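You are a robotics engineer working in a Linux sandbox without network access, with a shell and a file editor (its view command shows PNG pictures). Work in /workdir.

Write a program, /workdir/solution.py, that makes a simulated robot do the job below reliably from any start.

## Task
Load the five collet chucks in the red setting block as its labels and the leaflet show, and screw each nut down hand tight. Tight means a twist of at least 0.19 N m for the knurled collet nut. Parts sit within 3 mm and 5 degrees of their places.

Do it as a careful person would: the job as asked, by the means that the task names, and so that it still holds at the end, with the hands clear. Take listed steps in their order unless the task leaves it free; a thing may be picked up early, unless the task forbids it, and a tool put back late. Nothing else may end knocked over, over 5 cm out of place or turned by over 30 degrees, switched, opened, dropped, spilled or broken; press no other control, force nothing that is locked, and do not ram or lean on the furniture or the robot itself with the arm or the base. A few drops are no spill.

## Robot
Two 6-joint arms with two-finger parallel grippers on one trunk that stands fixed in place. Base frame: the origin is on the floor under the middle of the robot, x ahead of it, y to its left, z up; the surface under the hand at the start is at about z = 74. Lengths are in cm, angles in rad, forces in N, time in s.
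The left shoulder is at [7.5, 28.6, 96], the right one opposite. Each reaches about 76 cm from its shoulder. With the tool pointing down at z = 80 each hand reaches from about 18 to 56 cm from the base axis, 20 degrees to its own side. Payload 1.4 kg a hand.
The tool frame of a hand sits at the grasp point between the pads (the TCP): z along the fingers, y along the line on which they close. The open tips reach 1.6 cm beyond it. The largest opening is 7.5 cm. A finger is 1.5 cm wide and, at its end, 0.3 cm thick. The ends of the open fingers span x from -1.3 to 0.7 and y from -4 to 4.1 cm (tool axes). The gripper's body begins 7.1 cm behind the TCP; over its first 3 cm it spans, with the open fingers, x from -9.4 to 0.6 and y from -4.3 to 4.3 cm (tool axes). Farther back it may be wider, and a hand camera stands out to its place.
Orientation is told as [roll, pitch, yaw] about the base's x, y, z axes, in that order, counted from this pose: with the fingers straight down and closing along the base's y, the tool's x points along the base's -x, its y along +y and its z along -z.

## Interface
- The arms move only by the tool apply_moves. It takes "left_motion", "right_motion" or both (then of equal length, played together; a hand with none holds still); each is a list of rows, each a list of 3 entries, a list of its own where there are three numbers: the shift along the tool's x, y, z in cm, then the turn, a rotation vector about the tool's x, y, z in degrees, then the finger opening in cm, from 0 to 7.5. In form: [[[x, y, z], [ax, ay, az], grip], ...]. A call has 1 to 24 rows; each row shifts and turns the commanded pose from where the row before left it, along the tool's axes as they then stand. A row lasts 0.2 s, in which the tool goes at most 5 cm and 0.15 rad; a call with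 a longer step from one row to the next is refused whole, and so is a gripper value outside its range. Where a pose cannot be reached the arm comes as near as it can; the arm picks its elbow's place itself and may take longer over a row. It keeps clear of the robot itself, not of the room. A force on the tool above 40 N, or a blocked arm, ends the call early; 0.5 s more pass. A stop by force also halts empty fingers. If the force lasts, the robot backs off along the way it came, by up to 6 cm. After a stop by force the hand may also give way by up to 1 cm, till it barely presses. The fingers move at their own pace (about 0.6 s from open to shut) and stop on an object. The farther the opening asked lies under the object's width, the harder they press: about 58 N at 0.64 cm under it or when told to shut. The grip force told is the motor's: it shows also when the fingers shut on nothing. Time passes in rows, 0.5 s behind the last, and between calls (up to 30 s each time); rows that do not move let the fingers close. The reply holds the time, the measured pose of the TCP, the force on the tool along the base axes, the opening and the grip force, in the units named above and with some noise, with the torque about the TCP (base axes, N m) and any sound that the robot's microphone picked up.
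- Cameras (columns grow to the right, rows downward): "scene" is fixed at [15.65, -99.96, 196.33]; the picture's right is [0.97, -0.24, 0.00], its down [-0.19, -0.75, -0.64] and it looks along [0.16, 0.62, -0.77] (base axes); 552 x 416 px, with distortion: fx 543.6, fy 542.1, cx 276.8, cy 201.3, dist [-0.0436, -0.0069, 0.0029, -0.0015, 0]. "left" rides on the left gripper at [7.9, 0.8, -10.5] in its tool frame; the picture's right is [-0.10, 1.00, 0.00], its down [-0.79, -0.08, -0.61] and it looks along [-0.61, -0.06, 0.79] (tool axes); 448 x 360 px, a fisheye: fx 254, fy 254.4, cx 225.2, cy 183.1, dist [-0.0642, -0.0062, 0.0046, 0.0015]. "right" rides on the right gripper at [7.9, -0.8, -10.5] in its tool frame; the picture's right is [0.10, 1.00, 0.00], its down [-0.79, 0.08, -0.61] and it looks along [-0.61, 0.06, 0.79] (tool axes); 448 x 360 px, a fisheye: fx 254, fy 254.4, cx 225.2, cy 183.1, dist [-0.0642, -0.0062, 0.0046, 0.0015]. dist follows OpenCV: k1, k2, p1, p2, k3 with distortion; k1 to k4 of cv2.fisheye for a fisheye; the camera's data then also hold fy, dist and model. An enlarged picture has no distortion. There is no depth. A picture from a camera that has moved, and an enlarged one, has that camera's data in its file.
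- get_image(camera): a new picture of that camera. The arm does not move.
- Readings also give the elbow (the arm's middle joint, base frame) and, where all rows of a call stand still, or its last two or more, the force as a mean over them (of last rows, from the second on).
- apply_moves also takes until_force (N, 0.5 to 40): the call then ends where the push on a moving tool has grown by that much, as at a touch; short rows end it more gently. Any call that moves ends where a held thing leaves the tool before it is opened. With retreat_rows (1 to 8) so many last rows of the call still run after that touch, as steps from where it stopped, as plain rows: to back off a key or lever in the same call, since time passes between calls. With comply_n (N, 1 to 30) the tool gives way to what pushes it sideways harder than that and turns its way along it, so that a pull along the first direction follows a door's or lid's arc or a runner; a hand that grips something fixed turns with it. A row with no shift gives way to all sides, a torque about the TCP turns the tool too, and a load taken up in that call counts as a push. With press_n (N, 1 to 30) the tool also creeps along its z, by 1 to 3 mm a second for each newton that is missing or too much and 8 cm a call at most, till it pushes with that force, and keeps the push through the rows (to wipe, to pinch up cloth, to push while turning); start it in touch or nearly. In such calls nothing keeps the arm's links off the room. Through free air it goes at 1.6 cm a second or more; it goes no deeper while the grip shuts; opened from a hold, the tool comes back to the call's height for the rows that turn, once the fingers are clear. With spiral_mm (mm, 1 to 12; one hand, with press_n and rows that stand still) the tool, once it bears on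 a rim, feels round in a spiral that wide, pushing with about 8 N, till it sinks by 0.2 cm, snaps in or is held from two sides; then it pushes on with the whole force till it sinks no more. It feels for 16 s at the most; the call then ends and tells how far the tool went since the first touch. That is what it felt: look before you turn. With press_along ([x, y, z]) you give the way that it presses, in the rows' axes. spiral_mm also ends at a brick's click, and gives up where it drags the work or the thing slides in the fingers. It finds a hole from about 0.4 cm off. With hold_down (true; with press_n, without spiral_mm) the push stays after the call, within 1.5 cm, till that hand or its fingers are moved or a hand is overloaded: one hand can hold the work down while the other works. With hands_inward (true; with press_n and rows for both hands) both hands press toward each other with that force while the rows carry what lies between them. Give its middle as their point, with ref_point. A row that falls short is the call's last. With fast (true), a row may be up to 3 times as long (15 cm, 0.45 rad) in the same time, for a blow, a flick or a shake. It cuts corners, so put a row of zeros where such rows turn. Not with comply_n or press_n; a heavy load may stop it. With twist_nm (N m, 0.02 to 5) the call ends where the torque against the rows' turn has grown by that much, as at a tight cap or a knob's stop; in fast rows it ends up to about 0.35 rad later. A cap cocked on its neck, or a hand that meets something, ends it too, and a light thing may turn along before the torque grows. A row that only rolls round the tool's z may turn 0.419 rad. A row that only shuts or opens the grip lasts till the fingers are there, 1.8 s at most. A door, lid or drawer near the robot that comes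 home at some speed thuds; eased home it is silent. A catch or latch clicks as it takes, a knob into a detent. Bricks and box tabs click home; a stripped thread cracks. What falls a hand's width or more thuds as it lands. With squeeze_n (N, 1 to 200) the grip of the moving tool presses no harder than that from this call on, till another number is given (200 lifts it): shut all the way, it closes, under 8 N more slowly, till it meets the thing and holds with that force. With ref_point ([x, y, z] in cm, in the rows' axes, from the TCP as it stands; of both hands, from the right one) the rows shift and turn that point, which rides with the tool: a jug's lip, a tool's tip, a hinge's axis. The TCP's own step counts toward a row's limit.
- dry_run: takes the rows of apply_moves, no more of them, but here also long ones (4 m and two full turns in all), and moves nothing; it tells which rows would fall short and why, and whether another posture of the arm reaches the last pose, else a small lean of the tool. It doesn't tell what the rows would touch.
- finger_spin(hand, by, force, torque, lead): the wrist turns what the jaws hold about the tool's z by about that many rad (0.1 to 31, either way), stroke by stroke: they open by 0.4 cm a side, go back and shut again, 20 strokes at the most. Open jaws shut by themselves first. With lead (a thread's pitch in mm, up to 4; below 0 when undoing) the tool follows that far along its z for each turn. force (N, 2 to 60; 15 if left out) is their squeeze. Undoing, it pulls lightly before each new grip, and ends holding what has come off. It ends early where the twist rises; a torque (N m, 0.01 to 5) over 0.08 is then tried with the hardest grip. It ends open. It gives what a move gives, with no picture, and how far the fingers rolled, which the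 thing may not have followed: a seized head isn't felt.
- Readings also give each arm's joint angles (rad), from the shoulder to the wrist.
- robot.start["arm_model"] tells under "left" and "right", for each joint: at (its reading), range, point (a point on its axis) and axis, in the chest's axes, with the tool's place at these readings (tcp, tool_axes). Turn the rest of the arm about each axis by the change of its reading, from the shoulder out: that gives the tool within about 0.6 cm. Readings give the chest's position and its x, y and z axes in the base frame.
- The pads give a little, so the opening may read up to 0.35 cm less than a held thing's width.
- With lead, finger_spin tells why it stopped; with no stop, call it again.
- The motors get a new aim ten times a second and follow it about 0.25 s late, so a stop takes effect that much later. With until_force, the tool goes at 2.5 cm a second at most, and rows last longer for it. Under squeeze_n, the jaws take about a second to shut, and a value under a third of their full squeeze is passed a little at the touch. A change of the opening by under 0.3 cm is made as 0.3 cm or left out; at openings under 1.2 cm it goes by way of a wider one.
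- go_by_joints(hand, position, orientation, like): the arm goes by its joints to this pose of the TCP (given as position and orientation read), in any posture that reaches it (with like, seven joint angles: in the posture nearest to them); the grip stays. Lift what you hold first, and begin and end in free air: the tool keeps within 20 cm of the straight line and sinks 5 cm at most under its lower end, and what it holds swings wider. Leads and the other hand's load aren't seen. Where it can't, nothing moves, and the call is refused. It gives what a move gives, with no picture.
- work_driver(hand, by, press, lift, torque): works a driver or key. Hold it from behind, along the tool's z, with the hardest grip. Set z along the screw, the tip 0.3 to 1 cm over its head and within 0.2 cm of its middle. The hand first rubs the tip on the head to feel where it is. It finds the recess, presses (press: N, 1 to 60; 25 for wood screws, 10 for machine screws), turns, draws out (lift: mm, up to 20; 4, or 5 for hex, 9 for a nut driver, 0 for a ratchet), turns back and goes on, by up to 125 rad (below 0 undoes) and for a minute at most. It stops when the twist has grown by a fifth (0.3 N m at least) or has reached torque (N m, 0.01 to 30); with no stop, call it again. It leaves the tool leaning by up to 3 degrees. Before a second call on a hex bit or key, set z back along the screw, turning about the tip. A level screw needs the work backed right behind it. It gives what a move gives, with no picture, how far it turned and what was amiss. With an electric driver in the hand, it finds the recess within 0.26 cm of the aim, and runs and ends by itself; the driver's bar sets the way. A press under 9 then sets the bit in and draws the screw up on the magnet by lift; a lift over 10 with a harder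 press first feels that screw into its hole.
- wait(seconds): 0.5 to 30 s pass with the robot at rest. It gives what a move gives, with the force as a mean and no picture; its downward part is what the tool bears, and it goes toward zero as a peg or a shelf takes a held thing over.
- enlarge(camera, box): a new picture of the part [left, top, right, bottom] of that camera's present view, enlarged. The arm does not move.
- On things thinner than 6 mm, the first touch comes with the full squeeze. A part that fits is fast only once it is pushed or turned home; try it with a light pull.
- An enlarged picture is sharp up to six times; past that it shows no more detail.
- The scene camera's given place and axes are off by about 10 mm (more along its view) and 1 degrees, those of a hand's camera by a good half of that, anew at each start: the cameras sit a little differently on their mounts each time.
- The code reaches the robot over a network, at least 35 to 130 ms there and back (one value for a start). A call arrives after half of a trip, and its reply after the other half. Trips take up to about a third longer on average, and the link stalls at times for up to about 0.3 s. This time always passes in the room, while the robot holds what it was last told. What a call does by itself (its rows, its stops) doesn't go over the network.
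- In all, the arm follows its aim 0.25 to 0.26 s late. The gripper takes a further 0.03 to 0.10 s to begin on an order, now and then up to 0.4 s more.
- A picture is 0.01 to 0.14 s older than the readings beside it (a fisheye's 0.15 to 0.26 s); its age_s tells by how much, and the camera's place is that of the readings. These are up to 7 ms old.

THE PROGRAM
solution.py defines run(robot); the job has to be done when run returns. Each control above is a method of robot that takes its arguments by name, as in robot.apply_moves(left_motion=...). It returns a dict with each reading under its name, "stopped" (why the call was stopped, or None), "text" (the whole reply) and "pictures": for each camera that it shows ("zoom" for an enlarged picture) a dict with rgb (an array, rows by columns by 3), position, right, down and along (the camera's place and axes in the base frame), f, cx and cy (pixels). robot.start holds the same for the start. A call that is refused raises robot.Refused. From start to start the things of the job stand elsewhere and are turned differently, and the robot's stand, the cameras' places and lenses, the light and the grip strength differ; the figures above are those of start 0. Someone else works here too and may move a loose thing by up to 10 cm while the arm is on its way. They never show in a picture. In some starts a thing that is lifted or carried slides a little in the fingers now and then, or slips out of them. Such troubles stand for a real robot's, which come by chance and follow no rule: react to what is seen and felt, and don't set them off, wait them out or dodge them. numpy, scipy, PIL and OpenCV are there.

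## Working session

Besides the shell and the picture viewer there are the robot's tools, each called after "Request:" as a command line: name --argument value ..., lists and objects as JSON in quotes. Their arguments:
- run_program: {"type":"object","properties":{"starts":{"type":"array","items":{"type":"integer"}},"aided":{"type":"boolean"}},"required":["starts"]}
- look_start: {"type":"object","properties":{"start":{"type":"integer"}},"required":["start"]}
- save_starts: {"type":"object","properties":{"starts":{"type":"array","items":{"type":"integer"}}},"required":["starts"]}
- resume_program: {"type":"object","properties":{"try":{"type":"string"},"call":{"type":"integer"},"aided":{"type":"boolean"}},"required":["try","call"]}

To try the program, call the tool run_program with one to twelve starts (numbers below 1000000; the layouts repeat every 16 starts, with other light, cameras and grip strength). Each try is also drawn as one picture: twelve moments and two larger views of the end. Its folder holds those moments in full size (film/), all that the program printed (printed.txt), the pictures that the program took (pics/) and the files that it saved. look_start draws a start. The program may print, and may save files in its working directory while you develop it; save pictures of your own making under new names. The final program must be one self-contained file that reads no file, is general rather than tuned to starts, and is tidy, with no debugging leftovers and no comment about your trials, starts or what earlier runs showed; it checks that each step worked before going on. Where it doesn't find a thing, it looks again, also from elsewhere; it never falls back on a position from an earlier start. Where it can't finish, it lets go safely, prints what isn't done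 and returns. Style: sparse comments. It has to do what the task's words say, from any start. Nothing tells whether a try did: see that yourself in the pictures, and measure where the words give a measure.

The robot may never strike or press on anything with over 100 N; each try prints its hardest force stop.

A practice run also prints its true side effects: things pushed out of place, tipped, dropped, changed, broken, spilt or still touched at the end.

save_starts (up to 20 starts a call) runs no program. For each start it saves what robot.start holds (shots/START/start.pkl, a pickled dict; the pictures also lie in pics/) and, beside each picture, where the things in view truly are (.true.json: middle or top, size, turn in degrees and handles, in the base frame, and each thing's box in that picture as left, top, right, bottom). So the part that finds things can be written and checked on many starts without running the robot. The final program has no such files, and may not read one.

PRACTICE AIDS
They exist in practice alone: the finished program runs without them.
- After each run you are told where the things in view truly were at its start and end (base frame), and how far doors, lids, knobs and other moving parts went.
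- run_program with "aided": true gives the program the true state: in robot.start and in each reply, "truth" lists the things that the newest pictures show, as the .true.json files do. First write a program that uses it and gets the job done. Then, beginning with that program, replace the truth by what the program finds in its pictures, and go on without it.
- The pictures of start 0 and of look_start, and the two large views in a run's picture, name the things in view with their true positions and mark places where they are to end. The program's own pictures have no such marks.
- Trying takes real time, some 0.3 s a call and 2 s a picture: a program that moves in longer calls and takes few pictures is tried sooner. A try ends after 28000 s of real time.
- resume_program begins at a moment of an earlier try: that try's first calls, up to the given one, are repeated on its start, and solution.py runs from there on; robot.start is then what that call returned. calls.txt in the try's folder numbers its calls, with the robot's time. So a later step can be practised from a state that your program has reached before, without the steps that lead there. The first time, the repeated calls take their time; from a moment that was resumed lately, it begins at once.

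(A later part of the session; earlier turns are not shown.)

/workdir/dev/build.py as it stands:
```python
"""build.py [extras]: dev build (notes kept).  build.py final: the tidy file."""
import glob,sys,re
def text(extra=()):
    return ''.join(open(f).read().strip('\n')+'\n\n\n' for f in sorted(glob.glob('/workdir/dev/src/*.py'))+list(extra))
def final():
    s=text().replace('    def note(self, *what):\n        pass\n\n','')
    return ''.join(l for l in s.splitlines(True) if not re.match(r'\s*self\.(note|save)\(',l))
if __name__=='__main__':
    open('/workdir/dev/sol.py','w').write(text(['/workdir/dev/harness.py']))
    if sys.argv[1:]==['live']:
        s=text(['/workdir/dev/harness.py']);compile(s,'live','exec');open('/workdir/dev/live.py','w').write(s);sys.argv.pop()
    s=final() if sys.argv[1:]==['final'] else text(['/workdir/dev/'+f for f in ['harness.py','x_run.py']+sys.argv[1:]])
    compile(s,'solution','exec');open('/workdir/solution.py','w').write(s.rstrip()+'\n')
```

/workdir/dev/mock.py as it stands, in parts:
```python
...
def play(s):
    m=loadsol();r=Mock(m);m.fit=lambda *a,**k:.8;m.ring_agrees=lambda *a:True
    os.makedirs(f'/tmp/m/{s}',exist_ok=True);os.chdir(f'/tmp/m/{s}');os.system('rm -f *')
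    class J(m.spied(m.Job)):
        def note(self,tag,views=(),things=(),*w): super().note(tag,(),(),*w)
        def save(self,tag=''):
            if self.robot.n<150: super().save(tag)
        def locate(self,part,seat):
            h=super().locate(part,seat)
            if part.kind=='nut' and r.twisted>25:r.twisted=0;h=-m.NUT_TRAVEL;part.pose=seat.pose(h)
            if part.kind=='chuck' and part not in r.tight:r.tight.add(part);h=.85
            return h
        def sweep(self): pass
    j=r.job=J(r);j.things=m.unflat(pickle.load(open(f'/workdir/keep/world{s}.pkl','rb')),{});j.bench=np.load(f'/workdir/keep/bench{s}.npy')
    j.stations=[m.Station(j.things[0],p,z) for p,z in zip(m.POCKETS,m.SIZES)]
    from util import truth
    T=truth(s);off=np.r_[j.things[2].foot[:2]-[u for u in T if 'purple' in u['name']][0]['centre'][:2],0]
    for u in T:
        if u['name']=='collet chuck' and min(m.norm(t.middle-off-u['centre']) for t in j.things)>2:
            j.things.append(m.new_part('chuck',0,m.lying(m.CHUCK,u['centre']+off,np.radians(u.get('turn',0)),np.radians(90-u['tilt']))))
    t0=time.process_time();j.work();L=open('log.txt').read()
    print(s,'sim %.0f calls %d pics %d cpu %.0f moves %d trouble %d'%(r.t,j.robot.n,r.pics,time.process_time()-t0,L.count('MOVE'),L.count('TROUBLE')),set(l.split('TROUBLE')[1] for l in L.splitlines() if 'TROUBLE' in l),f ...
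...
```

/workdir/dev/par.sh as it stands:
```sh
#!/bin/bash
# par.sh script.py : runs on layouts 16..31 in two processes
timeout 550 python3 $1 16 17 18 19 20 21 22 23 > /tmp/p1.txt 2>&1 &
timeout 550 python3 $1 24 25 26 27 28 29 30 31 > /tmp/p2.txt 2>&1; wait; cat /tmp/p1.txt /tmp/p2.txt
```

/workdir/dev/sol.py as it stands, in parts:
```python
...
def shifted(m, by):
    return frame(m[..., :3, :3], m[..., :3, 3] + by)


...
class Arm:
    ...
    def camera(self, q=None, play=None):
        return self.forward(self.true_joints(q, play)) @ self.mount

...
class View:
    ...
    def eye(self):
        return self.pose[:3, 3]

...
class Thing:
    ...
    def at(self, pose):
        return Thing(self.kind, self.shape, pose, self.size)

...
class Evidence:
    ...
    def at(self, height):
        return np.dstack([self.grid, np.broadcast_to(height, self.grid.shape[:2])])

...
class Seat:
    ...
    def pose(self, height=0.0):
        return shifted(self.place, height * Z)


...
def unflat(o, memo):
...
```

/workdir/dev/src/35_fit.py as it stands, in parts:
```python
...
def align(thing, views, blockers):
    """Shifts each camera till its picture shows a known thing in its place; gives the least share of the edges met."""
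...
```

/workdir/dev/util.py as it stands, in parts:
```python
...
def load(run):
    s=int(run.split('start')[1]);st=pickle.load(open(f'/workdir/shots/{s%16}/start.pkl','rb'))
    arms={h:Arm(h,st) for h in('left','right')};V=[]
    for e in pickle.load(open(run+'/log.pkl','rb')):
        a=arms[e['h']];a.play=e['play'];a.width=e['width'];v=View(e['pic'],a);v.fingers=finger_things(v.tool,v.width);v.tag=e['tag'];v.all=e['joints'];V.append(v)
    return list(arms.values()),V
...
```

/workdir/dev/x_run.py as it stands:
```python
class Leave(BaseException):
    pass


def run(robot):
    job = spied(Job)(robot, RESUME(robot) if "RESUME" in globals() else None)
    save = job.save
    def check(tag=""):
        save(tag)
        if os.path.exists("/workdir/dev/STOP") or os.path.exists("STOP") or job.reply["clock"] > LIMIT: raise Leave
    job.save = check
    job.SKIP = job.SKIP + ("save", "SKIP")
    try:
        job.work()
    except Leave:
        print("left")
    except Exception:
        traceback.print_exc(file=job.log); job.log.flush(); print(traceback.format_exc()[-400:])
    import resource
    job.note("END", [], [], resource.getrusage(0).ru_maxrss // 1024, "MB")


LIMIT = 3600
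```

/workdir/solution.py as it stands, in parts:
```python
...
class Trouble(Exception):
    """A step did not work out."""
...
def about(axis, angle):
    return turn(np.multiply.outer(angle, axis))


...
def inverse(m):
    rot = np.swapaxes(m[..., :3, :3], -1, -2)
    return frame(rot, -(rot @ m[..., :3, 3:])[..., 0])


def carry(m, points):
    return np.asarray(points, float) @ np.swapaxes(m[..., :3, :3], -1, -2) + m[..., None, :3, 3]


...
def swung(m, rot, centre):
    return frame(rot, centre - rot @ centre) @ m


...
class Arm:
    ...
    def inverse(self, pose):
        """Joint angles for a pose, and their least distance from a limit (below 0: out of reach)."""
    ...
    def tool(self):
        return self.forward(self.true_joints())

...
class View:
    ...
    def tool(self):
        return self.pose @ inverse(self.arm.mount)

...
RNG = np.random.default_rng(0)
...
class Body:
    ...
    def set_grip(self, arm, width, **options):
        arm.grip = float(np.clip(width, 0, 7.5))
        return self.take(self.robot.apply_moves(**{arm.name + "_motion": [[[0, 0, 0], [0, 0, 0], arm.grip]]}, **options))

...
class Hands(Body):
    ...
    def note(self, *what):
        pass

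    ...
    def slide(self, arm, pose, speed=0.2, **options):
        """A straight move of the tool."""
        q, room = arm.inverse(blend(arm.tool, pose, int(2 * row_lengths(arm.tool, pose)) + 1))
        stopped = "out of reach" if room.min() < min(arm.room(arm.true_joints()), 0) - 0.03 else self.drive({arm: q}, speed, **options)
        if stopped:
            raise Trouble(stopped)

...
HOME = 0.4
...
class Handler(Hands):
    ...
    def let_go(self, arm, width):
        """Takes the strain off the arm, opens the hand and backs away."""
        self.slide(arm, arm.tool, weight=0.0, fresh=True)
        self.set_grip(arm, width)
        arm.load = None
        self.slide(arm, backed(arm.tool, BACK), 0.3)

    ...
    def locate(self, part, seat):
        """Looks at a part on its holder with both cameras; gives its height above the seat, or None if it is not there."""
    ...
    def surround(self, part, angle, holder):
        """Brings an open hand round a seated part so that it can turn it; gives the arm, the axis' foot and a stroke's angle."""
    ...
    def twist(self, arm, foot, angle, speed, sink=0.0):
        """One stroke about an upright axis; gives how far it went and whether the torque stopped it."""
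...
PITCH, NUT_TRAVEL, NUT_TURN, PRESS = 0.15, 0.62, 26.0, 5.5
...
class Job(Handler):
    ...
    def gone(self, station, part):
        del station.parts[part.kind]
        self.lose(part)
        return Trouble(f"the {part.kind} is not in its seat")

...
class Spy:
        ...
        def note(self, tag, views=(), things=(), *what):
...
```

```bash
cd /workdir/dev; cp -r src ../keep/src_ctx12a; python3 build.py; sed -i 's/m.fit=lambda \*a,\*\*k:.8;/m.fit=lambda *a,**k:.8;m.align=lambda *a:.8;/' mock.py
cat > q8.py <<'E'
from util import *
import time,sys
for f in ['024_start54/n143','024_start54/n151']:
    p=glob.glob('/workdir/runs/'+f+'*.pkl')[0]
    views,things,allt=unflat(pickle.load(open(p,'rb')),{})
    old=[v.pose.copy() for v in views]
    for v in views: v.pose=v.arm.camera(v.joints,v.play)
    base=[v.eye.copy() for v in views]
    t=time.process_time();k=align(things[0],views,allt)
    print(p,things[0].kind,k,time.process_time()-t,[(v.eye-b,o[:3,3]-b) for v,b,o in zip(views,base,old)])
    # zero probes
    far=things[0].at(shifted(things[0].pose,[0,0,300]))
    print(align(far,views,allt))
E
timeout 100 python3 q8.py; ./par.sh mock.py
```

```text
/workdir/runs/024_start54/n143_guide.pkl collet 0.6643324460083766 0.12225444799999996 [(array([0.28, 0.28, 0.29]), array([-0.01, -0.01, -0.05])), (array([ 0.01,  0.1 , -0.13]), array([ 0.01,  0.1 , -0.13]))]
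0.0
/workdir/runs/024_start54/n151_guide.pkl collet 0.6953413629701183 0.13335369100000005 [(array([0.26, 0.26, 0.31]), array([ 0.05,  0.05, -0.01])), (array([ 0.02,  0.11, -0.12]), array([ 0.02,  0.11, -0.12]))]
0.0
All five chucks are loaded and tight.
16 sim 1855 calls 1019 pics 216 cpu 25 moves 21 trouble 0 set()
All five chucks are loaded and tight.
17 sim 1944 calls 1076 pics 224 cpu 24 moves 24 trouble 0 set()
All five chucks are loaded and tight.
18 sim 1953 calls 1098 pics 218 cpu 21 moves 22 trouble 0 set()
All five chucks are loaded and tight.
19 sim 1928 calls 1067 pics 221 cpu 23 moves 23 trouble 0 set()
All five chucks are loaded and tight.
20 sim 1978 calls 1120 pics 224 cpu 24 moves 23 trouble 0 set()
All five chucks are loaded and tight.
21 sim 1963 calls 1108 pics 222 cpu 24 moves 23 trouble 0 set()
All five chucks are loaded and tight.
22 sim 1970 calls 1104 pics 222 cpu 23 moves 23 trouble 0 set()
All five chucks are loaded and tight.
23 sim 1967 calls 1103 pics 223 cpu 23 moves 23 trouble 0 set()
Stopped: a nut is not to be found
Not done: nut for 9 mm
24 sim 1783 calls 1031 pics 207 cpu 24 moves 22 trouble 3 {' a nut is not to be found'}
All five chucks are loaded and tight.
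25 sim 1980 calls 1115 pics 225 cpu 25 moves 24 trouble 0 set()
All five chucks are loaded and tight.
26 sim 1942 calls 1043 pics 224 cpu 30 moves 24 trouble 0 set()
All five chucks are loaded and tight.
27 sim 1905 calls 1036 pics 233 cpu 27 moves 25 trouble 0 set()
All five chucks are loaded and tight.
28 sim 2013 calls 1140 pics 217 cpu 22 moves 22 trouble 0 set()
All five chucks are loaded and tight.
29 sim 1812 calls 983 pics 217 cpu 22 moves 21 trouble 0 set()
All five chucks are loaded and tight.
30 sim 1855 calls 1040 pics 210 cpu 21 moves 20 trouble 0 set()
All five chucks are loaded and tight.
31 sim 1942 calls 1082 pics 214 cpu 23 moves 21 trouble 0 set()
```

```bash
cd /workdir/dev; cat src/45_plan.py; cat src/44_route.py
```

```text
# ---------------------------------------------------------------- choosing grips

STEP = np.radians(12)
SPINS = frame(about(Z, np.arange(30) * STEP))
PADS = ((-0.35, 0.2, 0.0), (-0.1, 0.85, 0.25), (0.0, 1.15, 0.9), (0.05, 1.6, 0.0))
LEAST = {False: 0.1, True: -0.25}
SPARE, BACK, HIGH_HOVER, AWKWARD = 1.2, 5.0, 2.2, 3.5
CHUCK_WEIGHT, CHUCK_CENTRE = 4.6, 7.7


@dataclass(eq=False)
class Seat:
    """Where a part goes, what holds it there, and the heights above that where it enters and where it is let go."""
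    place: np.ndarray
    holder: Thing = None
    mouth: float = 0.0
    drop: float = 0.0

    def pose(self, height=0.0):
        return shifted(self.place, height * Z)


@dataclass(eq=False)
class Move:
    cost: float
    arm: Arm
    part: Thing
    seat: Seat
    grip: np.ndarray
    width: float
    height: float


def grip_places(kind, shape):
    """Heights at which a part may be gripped, each with its width there and a cost."""
    if kind == "chuck":
        return [(10.7, 2.72, 0), (11.6, 2.76, 0.6), (8.1, 4.55, 0.8), (5.6, 2.85, 1.5)]
    heights = {"collet": (2.6, 1.8, 3.1), "nut": (1.25, 1.55, 1.8)}.get(kind) or (min(5.6, shape.length - 1.9), shape.length - 1.2)
    return [(height, 2 * shape.radius, cost) for height, cost in zip(heights, (0, 0.4, 1.2))]


def grips_at(shape, places, lean, pad, spin=0.0, slant=0.0):
    """Tool poses in a part's frame, widths, costs and heights. Pad runs from 0 (a deep grip) to 3 (by the very tips)."""
    height, width, cost = np.transpose(places)
    x, z, more = (np.interp(pad, range(len(PADS)), column) for column in np.transpose(PADS))
    rot = about(Z, spin) @ about(X, slant) @ about(Y, -lean) @ DOWN
    poses = frame(rot, np.outer(height, Z)) @ frame(pos=-np.outer(x, X) - np.outer(z, Z))
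    width = width * np.cos(slant) + 2.2 * abs(np.sin(slant))
    balls = hand_balls(width + 0.5)
    free = shape.distance(carry(poses, balls[..., :3])) - balls[..., 3] + 0.05 * np.clip(1.45 - balls[..., 2], 0, 7)
    return poses, width, np.where(free.min(1) > 0.1, cost + more + 12 * np.square(slant), 2 * NEVER), height


def pads_for(part):
    """Only the very tips reach a cutter that lies on the bench."""
    return (3,) if part.kind == "cutter" and not part.upright else (0, 1, 2)


@functools.cache
def grip_table(kind, shape, pads):
    """The plain ways to grip a part."""
    rows = itertools.product(grip_places(kind, shape), np.radians(np.arange(-170, 171, 10)), pads)
    table = grips_at(shape, *map(np.array, zip(*rows)))
    return tuple(column[table[2] < 1.6] for column in table)


def swing_costs(kind, pose, heights):
    """A lying chuck may swing in fingers that do not hold it near its centre."""
    return 1.4 * (kind == "chuck" and pose[2, 2] < 0.5) * (abs(heights - CHUCK_CENTRE) > 1)


def backed(tool, by):
    return shifted(tool, by * unit(0.6 * Z - tool[..., :3, 2]))


def tool_costs(arm, tools, widths, lift, things, least, slack=0.0):
    """How awkward it is to close the hand in these poses and lift, or the reverse. Within slack, misses are graded."""
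    out = np.full(len(tools), 2 * NEVER)
    at = np.nonzero((tools[:, 2, 2] < 0.2) & (abs(tools[:, 2, 1]) < 0.45))[0]
    tool, free = tools[at], np.ones(len(at))
    stages = [(tool, SPARE), (backed(tool, BACK), SPARE), (shifted(tool, lift * Z), 0), (backed(tool, 2), SPARE), (shifted(tool, lift / 2 * Z), 0)]
    joints, rooms = arm.inverse(np.array([pose for pose, _ in stages]))
    room = rooms.min(0)
    for q, (_, spare) in zip(joints, stages):
        alive = np.nonzero((room > 0.02 - slack / 10) & (free > least - slack))[0]
        for some in np.array_split(alive, len(alive) // 500 + 1):
            points, radii = arm_balls(arm, q[some], hand_balls(widths[at[some]] + spare))
            over_bench = (points[..., 2] - radii).min(1) - BENCH - 0.12
            free[some] = np.minimum(free[some], clearance(points, radii, things, 1.0, BENCH - 0.6))
            free[some] = np.minimum(free[some], np.where(over_bench < 0, least + over_bench, 1))
    miss = np.maximum(10 * (0.02 - room), 0) + np.maximum(least - free, 0)
    cost = 0.5 * np.arccos(np.clip(-tool[:, 2, 2], -1, 1)) ** 2 + 8 * tool[:, 2, 1] ** 2 + 3 * (1 - free) ** 2 + 40 * np.maximum(0.25 - room, 0) ** 2
    out[at] = np.where(miss > 0, NEVER + miss, cost)
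    return out


def grip_costs(arm, pose, table, lift, things, tight=False):
    """The costs of each grip of a table at each spin, for a part in this pose."""
    tools = (pose @ SPINS @ table[0][:, None]).reshape(-1, 4, 4)
    return tool_costs(arm, tools, np.repeat(table[1], len(SPINS)), lift, things, LEAST[tight]).reshape(-1, len(SPINS))


def tight_grips(arm, part, lift, things):
    """The best grips on a part in a tight spot that a random search finds; small parts may be gripped aslant."""
    places, most = np.array(grip_places(part.kind, part.shape)), 0.33 * (part.kind in ("collet", "nut"))
    low, high = np.array([-2.97, min(pads_for(part)), -4, -most]), np.array([2.97, max(pads_for(part)), 4, most])
    which, values = RNG.integers(len(places), size=8000), RNG.uniform(low, high, (8000, 4))
    for spread, keep in ((0.04, 60), (0.02, 40), (0.01, 24), (0.005, 16), (0, 12)):
        chunks = [grips_at(part.shape, places[which[i:i + 1000]], *values[i:i + 1000].T) for i in range(0, len(which), 1000)]
        table = [np.concatenate(column) for column in zip(*chunks)]
        costs, fits = table[2] + swing_costs(part.kind, part.pose, table[3]), table[2] < NEVER
        costs[fits] += tool_costs(arm, part.pose @ table[0][fits], table[1][fits], lift, things, LEAST[True], 1.5)
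        costs = np.where(costs > NEVER, costs - 0.9 * table[2] * fits, costs)
        best = np.argsort(costs)[:keep]
        steps = RNG.normal(0, spread, (20, keep, 4)) * [1, 4, 1, 3] * (high - low)
        steps[0] = 0
        which, values = np.tile(which[best], 20), np.clip(values[best] + steps, low, high).reshape(-1, 4)
    return tuple(column[best] for column in table)


def lift_for(part, things):
    """How far a part has to rise to come free of what it stands in or on."""
    if not part.upright:
        return 2.0
    heights = np.arange(0, 10, 0.25)
    line = part.foot + np.outer(heights, Z)
    held = np.any([thing.distance(line) < min(part.shape.radius, 1.0) + 0.06 for thing in things], axis=0)
    return max(2.0, heights[held].max(initial=0) + 1.1)


class Planner:
    """Weighs ways to move parts among things that stand still. Whim varies the choice after a failure."""

    def __init__(self, arms, things, bench, whim=0.0):
        self.arms, self.things, self.bench, self.whim, self.known = arms, things + [TRUNK], bench, whim, {}

    def others(self, part):
        return [thing for thing in self.things if thing is not part]

    def table(self, arm, part, tight):
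        if tight and (arm, part) not in self.known:
            self.known[arm, part] = tight_grips(arm, part, lift_for(part, self.others(part)), self.others(part))
        return self.known[arm, part] if tight else grip_table(part.kind, part.shape, pads_for(part))

    def costs(self, arm, part, pose, lift, tight=False):
        key = arm, part if tight else part.shape, pose.tobytes(), lift
            costs = grip_costs(arm, pose, self.table(arm, part, tight), lift, self.others(part), tight)
            self.known[key] = costs + self.whim * (RNG.random((len(costs), 1)) + RNG.random(len(SPINS)) + RNG.random())

    def takes(self, arm, part, tight=False, pose=None):
        pose, lift = (part.pose, lift_for(part, self.others(part))) if pose is None else (pose, 2.0)
        _, _, costs, heights = self.table(arm, part, tight)
        return self.costs(arm, part, pose, lift, tight) + (costs + swing_costs(part.kind, pose, heights))[:, None]

    def least_take(self, part, tight=False):
        return min(self.takes(arm, part, tight).min() for arm in self.arms)

    def move(self, part, seat, tight=False, pose=None):
        """The least awkward way to bring a part straight to a seat."""
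        moves, lift = [], seat.mouth - seat.drop + HIGH_HOVER if seat.holder else 2.0
        for arm in self.arms:
            grips, widths, _, heights = self.table(arm, part, tight)
            take = self.takes(arm, part, tight, pose)
            total = take.min(1)
            if total.min() < NEVER:
                total = total + self.costs(arm, part, seat.pose(seat.drop), lift, tight).min(1)
            best = total.argmin()
            moves.append(Move(total[best], arm, part, seat, SPINS[take[best].argmin()] @ grips[best], widths[best], heights[best]))
        return min(moves, key=lambda move: move.cost)

    def rests(self, part, count):
        """Free places on the bench where a part could be put down."""
        others, seats = self.others(part), []
        for _ in range(400):
            spot = np.r_[RNG.uniform(24, 54), RNG.normal(0.7 * part.middle[1], 16), BENCH]
            flat = part.kind in ("chuck", "cutter") or (part.axis[2] < 0.5 and len(seats) % 2)
            yaw = RNG.normal(np.pi, 1.0)
            pose = lying(part.shape, spot + part.shape.radius * Z, yaw) if flat else frame(pos=spot)
            balls = part_balls(part, pose)
            if beyond(self.bench, spot) < (-7 if flat else -4) and clearance(balls[:, :3], balls[:, 3], others, 3.0, 0) > 2.0:
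                seats.append(Seat(pose))
                if len(seats) == count:
                    break
        return seats

    def relay(self, part, seats, tight=False):
        """The best move to a place on the bench from which a part can go on to one of these seats."""
        best = None
        for tried, rest in enumerate(self.rests(part, 36) if self.least_take(part, tight) < NEVER else ()):
            move = self.move(part, rest, tight)
            if move.cost < NEVER:
                move.cost += min(20, *(self.move(part, seat, pose=rest.place).cost for seat in seats))
                best = move if best is None or move.cost < best.cost else best
            if best and best.cost < self.least_take(part, tight) + 1.2 + 0.2 * tried:
                break
        return best

    def turn(self, part, angle):
        """The best grip for turning a seated part by up to this angle; gives the move and the angle of one stroke."""
        grips, widths, grip_cost, heights = grip_table(part.kind, part.shape, pads_for(part))
        options, sign = [], int(np.sign(angle))
        for arm in self.arms:
            worst = costs = self.costs(arm, part, part.pose, 0.3) + grip_cost[:, None]
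            for steps in range(1, int(np.ceil(abs(angle) / STEP)) + 1):
                worst = np.maximum(worst, np.roll(costs, -sign * steps, 1))
                grip, spin = np.unravel_index(worst.argmin(), worst.shape)
                stroke = min(steps * STEP, abs(angle))
                move = Move(worst[grip, spin] + 2 * abs(angle) / stroke, arm, part, None, SPINS[spin] @ grips[grip], widths[grip], heights[grip])
                options.append((move, sign * stroke))
        return min(options, key=lambda option: option[0].cost)


# ---------------------------------------------------------------- free ways and good views

RNG = np.random.default_rng(0)
NEVER = 99.0


def row_lengths(a, b):
    cosine = (np.einsum("...ij,...ij", a[..., :3, :3], b[..., :3, :3]) - 1) / 2
    return np.maximum(norm(a[..., :3, 3] - b[..., :3, 3]) / 4.6, np.arccos(np.clip(cosine, -1, 1)) / 0.138)


def route(arm, goal, balls, things, margin=2.5):
    """Joint angles on a free way to the goal, and a safe speed at each; None if there is no such way."""
    ends = np.array([arm.true_joints(), goal])
    tools = arm.forward(ends)
    steps = [(3, 0), (6, 0), (10, 0), (16, 0), (0, 4), (4, 4), (8, 6), (14, 8), (6, 12)]
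    rise = np.array([0, -1, 0.2, 0.6, 0, 0])
    mixed = ends[0] + np.clip(RNG.random((70, 1)) + RNG.normal(0, 0.25, (70, 6)), 0, 1) * (ends[1] - ends[0])
    mixed[30:, 1:4] += RNG.random((40, 1)) ** 0.5 * ([-0.6, 1.7, 1.0] - mixed[30:, 1:4])
    straight = shifted(blend(*tools, 5)[:-1], np.multiply.outer([0, 5, 11], Z)[:, None])
    nearby = shifted(tools, RNG.normal([0, 0, 4], 4, (10, 2, 3)))
    nodes = np.vstack([arm.inverse(shifted(tools, up * Z - back * tools[:, :3, 2]))[0] for up, back in steps]
                      + [arm.inverse(poses.reshape(-1, 4, 4))[0] for poses in (straight, nearby)]
                      + [ends + by * rise for by in (0.15, 0.3, 0.5, 0.8)]
                      + [mixed + 0.7 * RNG.random((70, 1)) * rise + RNG.normal(0, 0.2, (70, 6))])
    nodes = np.vstack([ends, nodes[arm.room(nodes) > 0.02]])
    at_ends, least_room = clearance(*arm_balls(arm, ends, balls), things, margin), min(arm.room(ends).min(), 0) - 0.01

    def spare(q):
        away = 4 * row_lengths(arm.forward(q)[:, None], tools)
        free = clearance(*arm_balls(arm, q, balls), things, 4.0)
        return free - np.minimum((at_ends - 0.2 + 0.2 * away).min(1), margin), free

    nodes = nodes[spare(nodes)[0] >= 0]
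    thirds = arm.forward(nodes[:, None] + np.linspace(0, 1, 4)[:, None, None, None] * (nodes - nodes[:, None]))
    length = row_lengths(thirds[:-1], thirds[1:]).sum(0)
    cost, known = length + 1.5, {}
    for _ in range(250):
        far, before = dijkstra(cost, indices=0, return_predecessors=True)
        if far[1] > 900:
            return None
        path = [1]
        while path[0]:
            path.insert(0, before[path[0]])
        for i, j in zip(path, path[1:]):
            if (i, j) not in known:
                q = np.linspace(nodes[i], nodes[j], int(4 * length[i, j]) + 3)[1:]
                over, free = spare(q)
                if over.min() < 0 or arm.room(q).min() < least_room:
                    cost[i, j] = cost[j, i] = 1000
                    break
                known[i, j] = q, free
        else:
            q, free = (np.concatenate(column) for column in zip(*(known[edge] for edge in zip(path, path[1:]))))
            return q, np.clip(0.15 + ndimage.minimum_filter1d(free, 5) / 5, 0.3, 0.95)
    return None


def vantage(arm, spots, things, blockers, unlike=(), steep=0.6, far=20.0):
    """Sets of joint angles from which an arm's camera sees these spots well, and from another side than some given eyes."""
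    target, count = np.mean(spots, axis=0), 2500
    ways = unit(RNG.normal(size=(count, 3)))
    ways[:, 2] = abs(ways[:, 2])
    seen = unit(np.c_[RNG.uniform(-0.3, 0.3, count), RNG.uniform(-0.55, -0.25, count), np.ones(count)])
    own, world = across(seen), across(-ways) @ turn(ways * RNG.uniform(-np.pi, np.pi, (count, 1)))
    rot = np.swapaxes(np.concatenate([world, -ways[:, None]], 1), 1, 2) @ np.concatenate([own, seen[:, None]], 1)
    q = arm.inverse(frame(rot, target + ways * RNG.uniform(far * 0.85, far + 22, (count, 1))) @ inverse(arm.mount))[0]
    q = np.vstack([arm.true_joints(), q[arm.room(q) > 0.1]])
    tools = arm.forward(q)
    eyes = tools @ arm.mount
    sight = eyes[:, :3, 3] - target
    cost = ((norm(sight) - far) / 14) ** 2 + 2 * (np.arcsin(unit(sight)[:, 2]) - steep) ** 2 + 0.2 * norm(q - q[0])
    for eye in unlike:
        cost += 2.5 * (unit(sight) @ unit(eye - target)) ** 4
    x, y, z = carry(inverse(eyes[0]), [target])[0]
    cost[0] += -0.5 if abs(x) < 0.55 * z and -0.65 * z < y < -0.15 * z else NEVER
    order = np.argsort(cost)
    order = order[clearance(*arm_balls(arm, q[order], hand_balls(arm.width)), things, 2.1) > 2.0]
    rated = []
    for i in order[:40]:
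        if len(rated) < 3 or cost[i] < sorted(rated)[2][0]:
            rated.append((cost[i] + 6 * hidden(np.asarray(spots), eyes[i, :3, 3], blockers + finger_things(tools[i], arm.width)).mean(), i))
    return [q[i] for total, i in sorted(rated)[:4] if total < NEVER / 2]
```

```bash
cd /workdir/dev; cat > x_eng.py <<'E'
VARIANTS = {"B": (1.0, 0.0, 5.5), "D": (1.0, 0.0, 10.0), "E": (0.0, 0.05, 8.0), "F": (0.0, 0.0, 11.0)}
COUNT = [int(os.getcwd()[-2:].lstrip("t"))]


def engage(self, station):
    chuck, seat, angle = station.parts["chuck"], station.seat("chuck"), -2.9
    for attempt in range(8):
        height = self.locate(chuck, seat)
        if height is None:
            raise self.gone(station, chuck)
        chuck.pose = seat.pose(seat.drop * (height > HOME))
        if height <= HOME and (attempt or "chuck" not in station.doubted):
            return
        arm, foot, stroke = self.surround(chuck, angle, chuck)
        width, arm.lever = arm.grip, carry(inverse(arm.tool), [foot])[0]
        self.set_grip(arm, 0, squeeze_n=40)
        COUNT[0] += 1
        name = "BDEF"[COUNT[0] % 4]
        push, tilt, press = VARIANTS[name]
        side = RNG.choice([-1, 1])
        short, long_ = station.base[:3, 0] * side, station.base[:3, 1] * side
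        self.slide(arm, shifted(swung(arm.tool, about(long_, tilt), foot + 7.1 * Z), push * short), weight=-press)
        top = arm.tool[2, 3]
        turned, caught = self.twist(arm, foot, stroke, 0.3)
        first, rocks = top - arm.tool[2, 3], 0
        for rock in np.clip(turned, -0.35, 0.35) * np.array([-1, 1, -1]) if caught and abs(turned) > 0.1 else ():
            if arm.tool[2, 3] > top - 0.65:
                self.slide(arm, arm.tool, weight=-PRESS)
                self.twist(arm, foot, rock, 0.1)
                rocks += 1
        self.note("ENG", [], [], name, side, arm, height, np.degrees(stroke), np.degrees(turned), caught, first, rocks, top - arm.tool[2, 3], np.degrees(np.arccos(-arm.tool[2, 2])))
        angle = -angle if caught else angle
        self.let_go(arm, width)
    raise Trouble("the chuck does not drop over the keys")


Job.engage = engage
E
python3 build.py x_eng.py; cd ..; grep -n "RNG\b" solution.py | head -3
```

```text
1385:RNG = np.random.default_rng(0)
1400:    mixed = ends[0] + np.clip(RNG.random((70, 1)) + RNG.normal(0, 0.25, (70, 6)), 0, 1) * (ends[1] - ends[0])
1401:    mixed[30:, 1:4] += RNG.random((40, 1)) ** 0.5 * ([-0.6, 1.7, 1.0] - mixed[30:, 1:4])
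```

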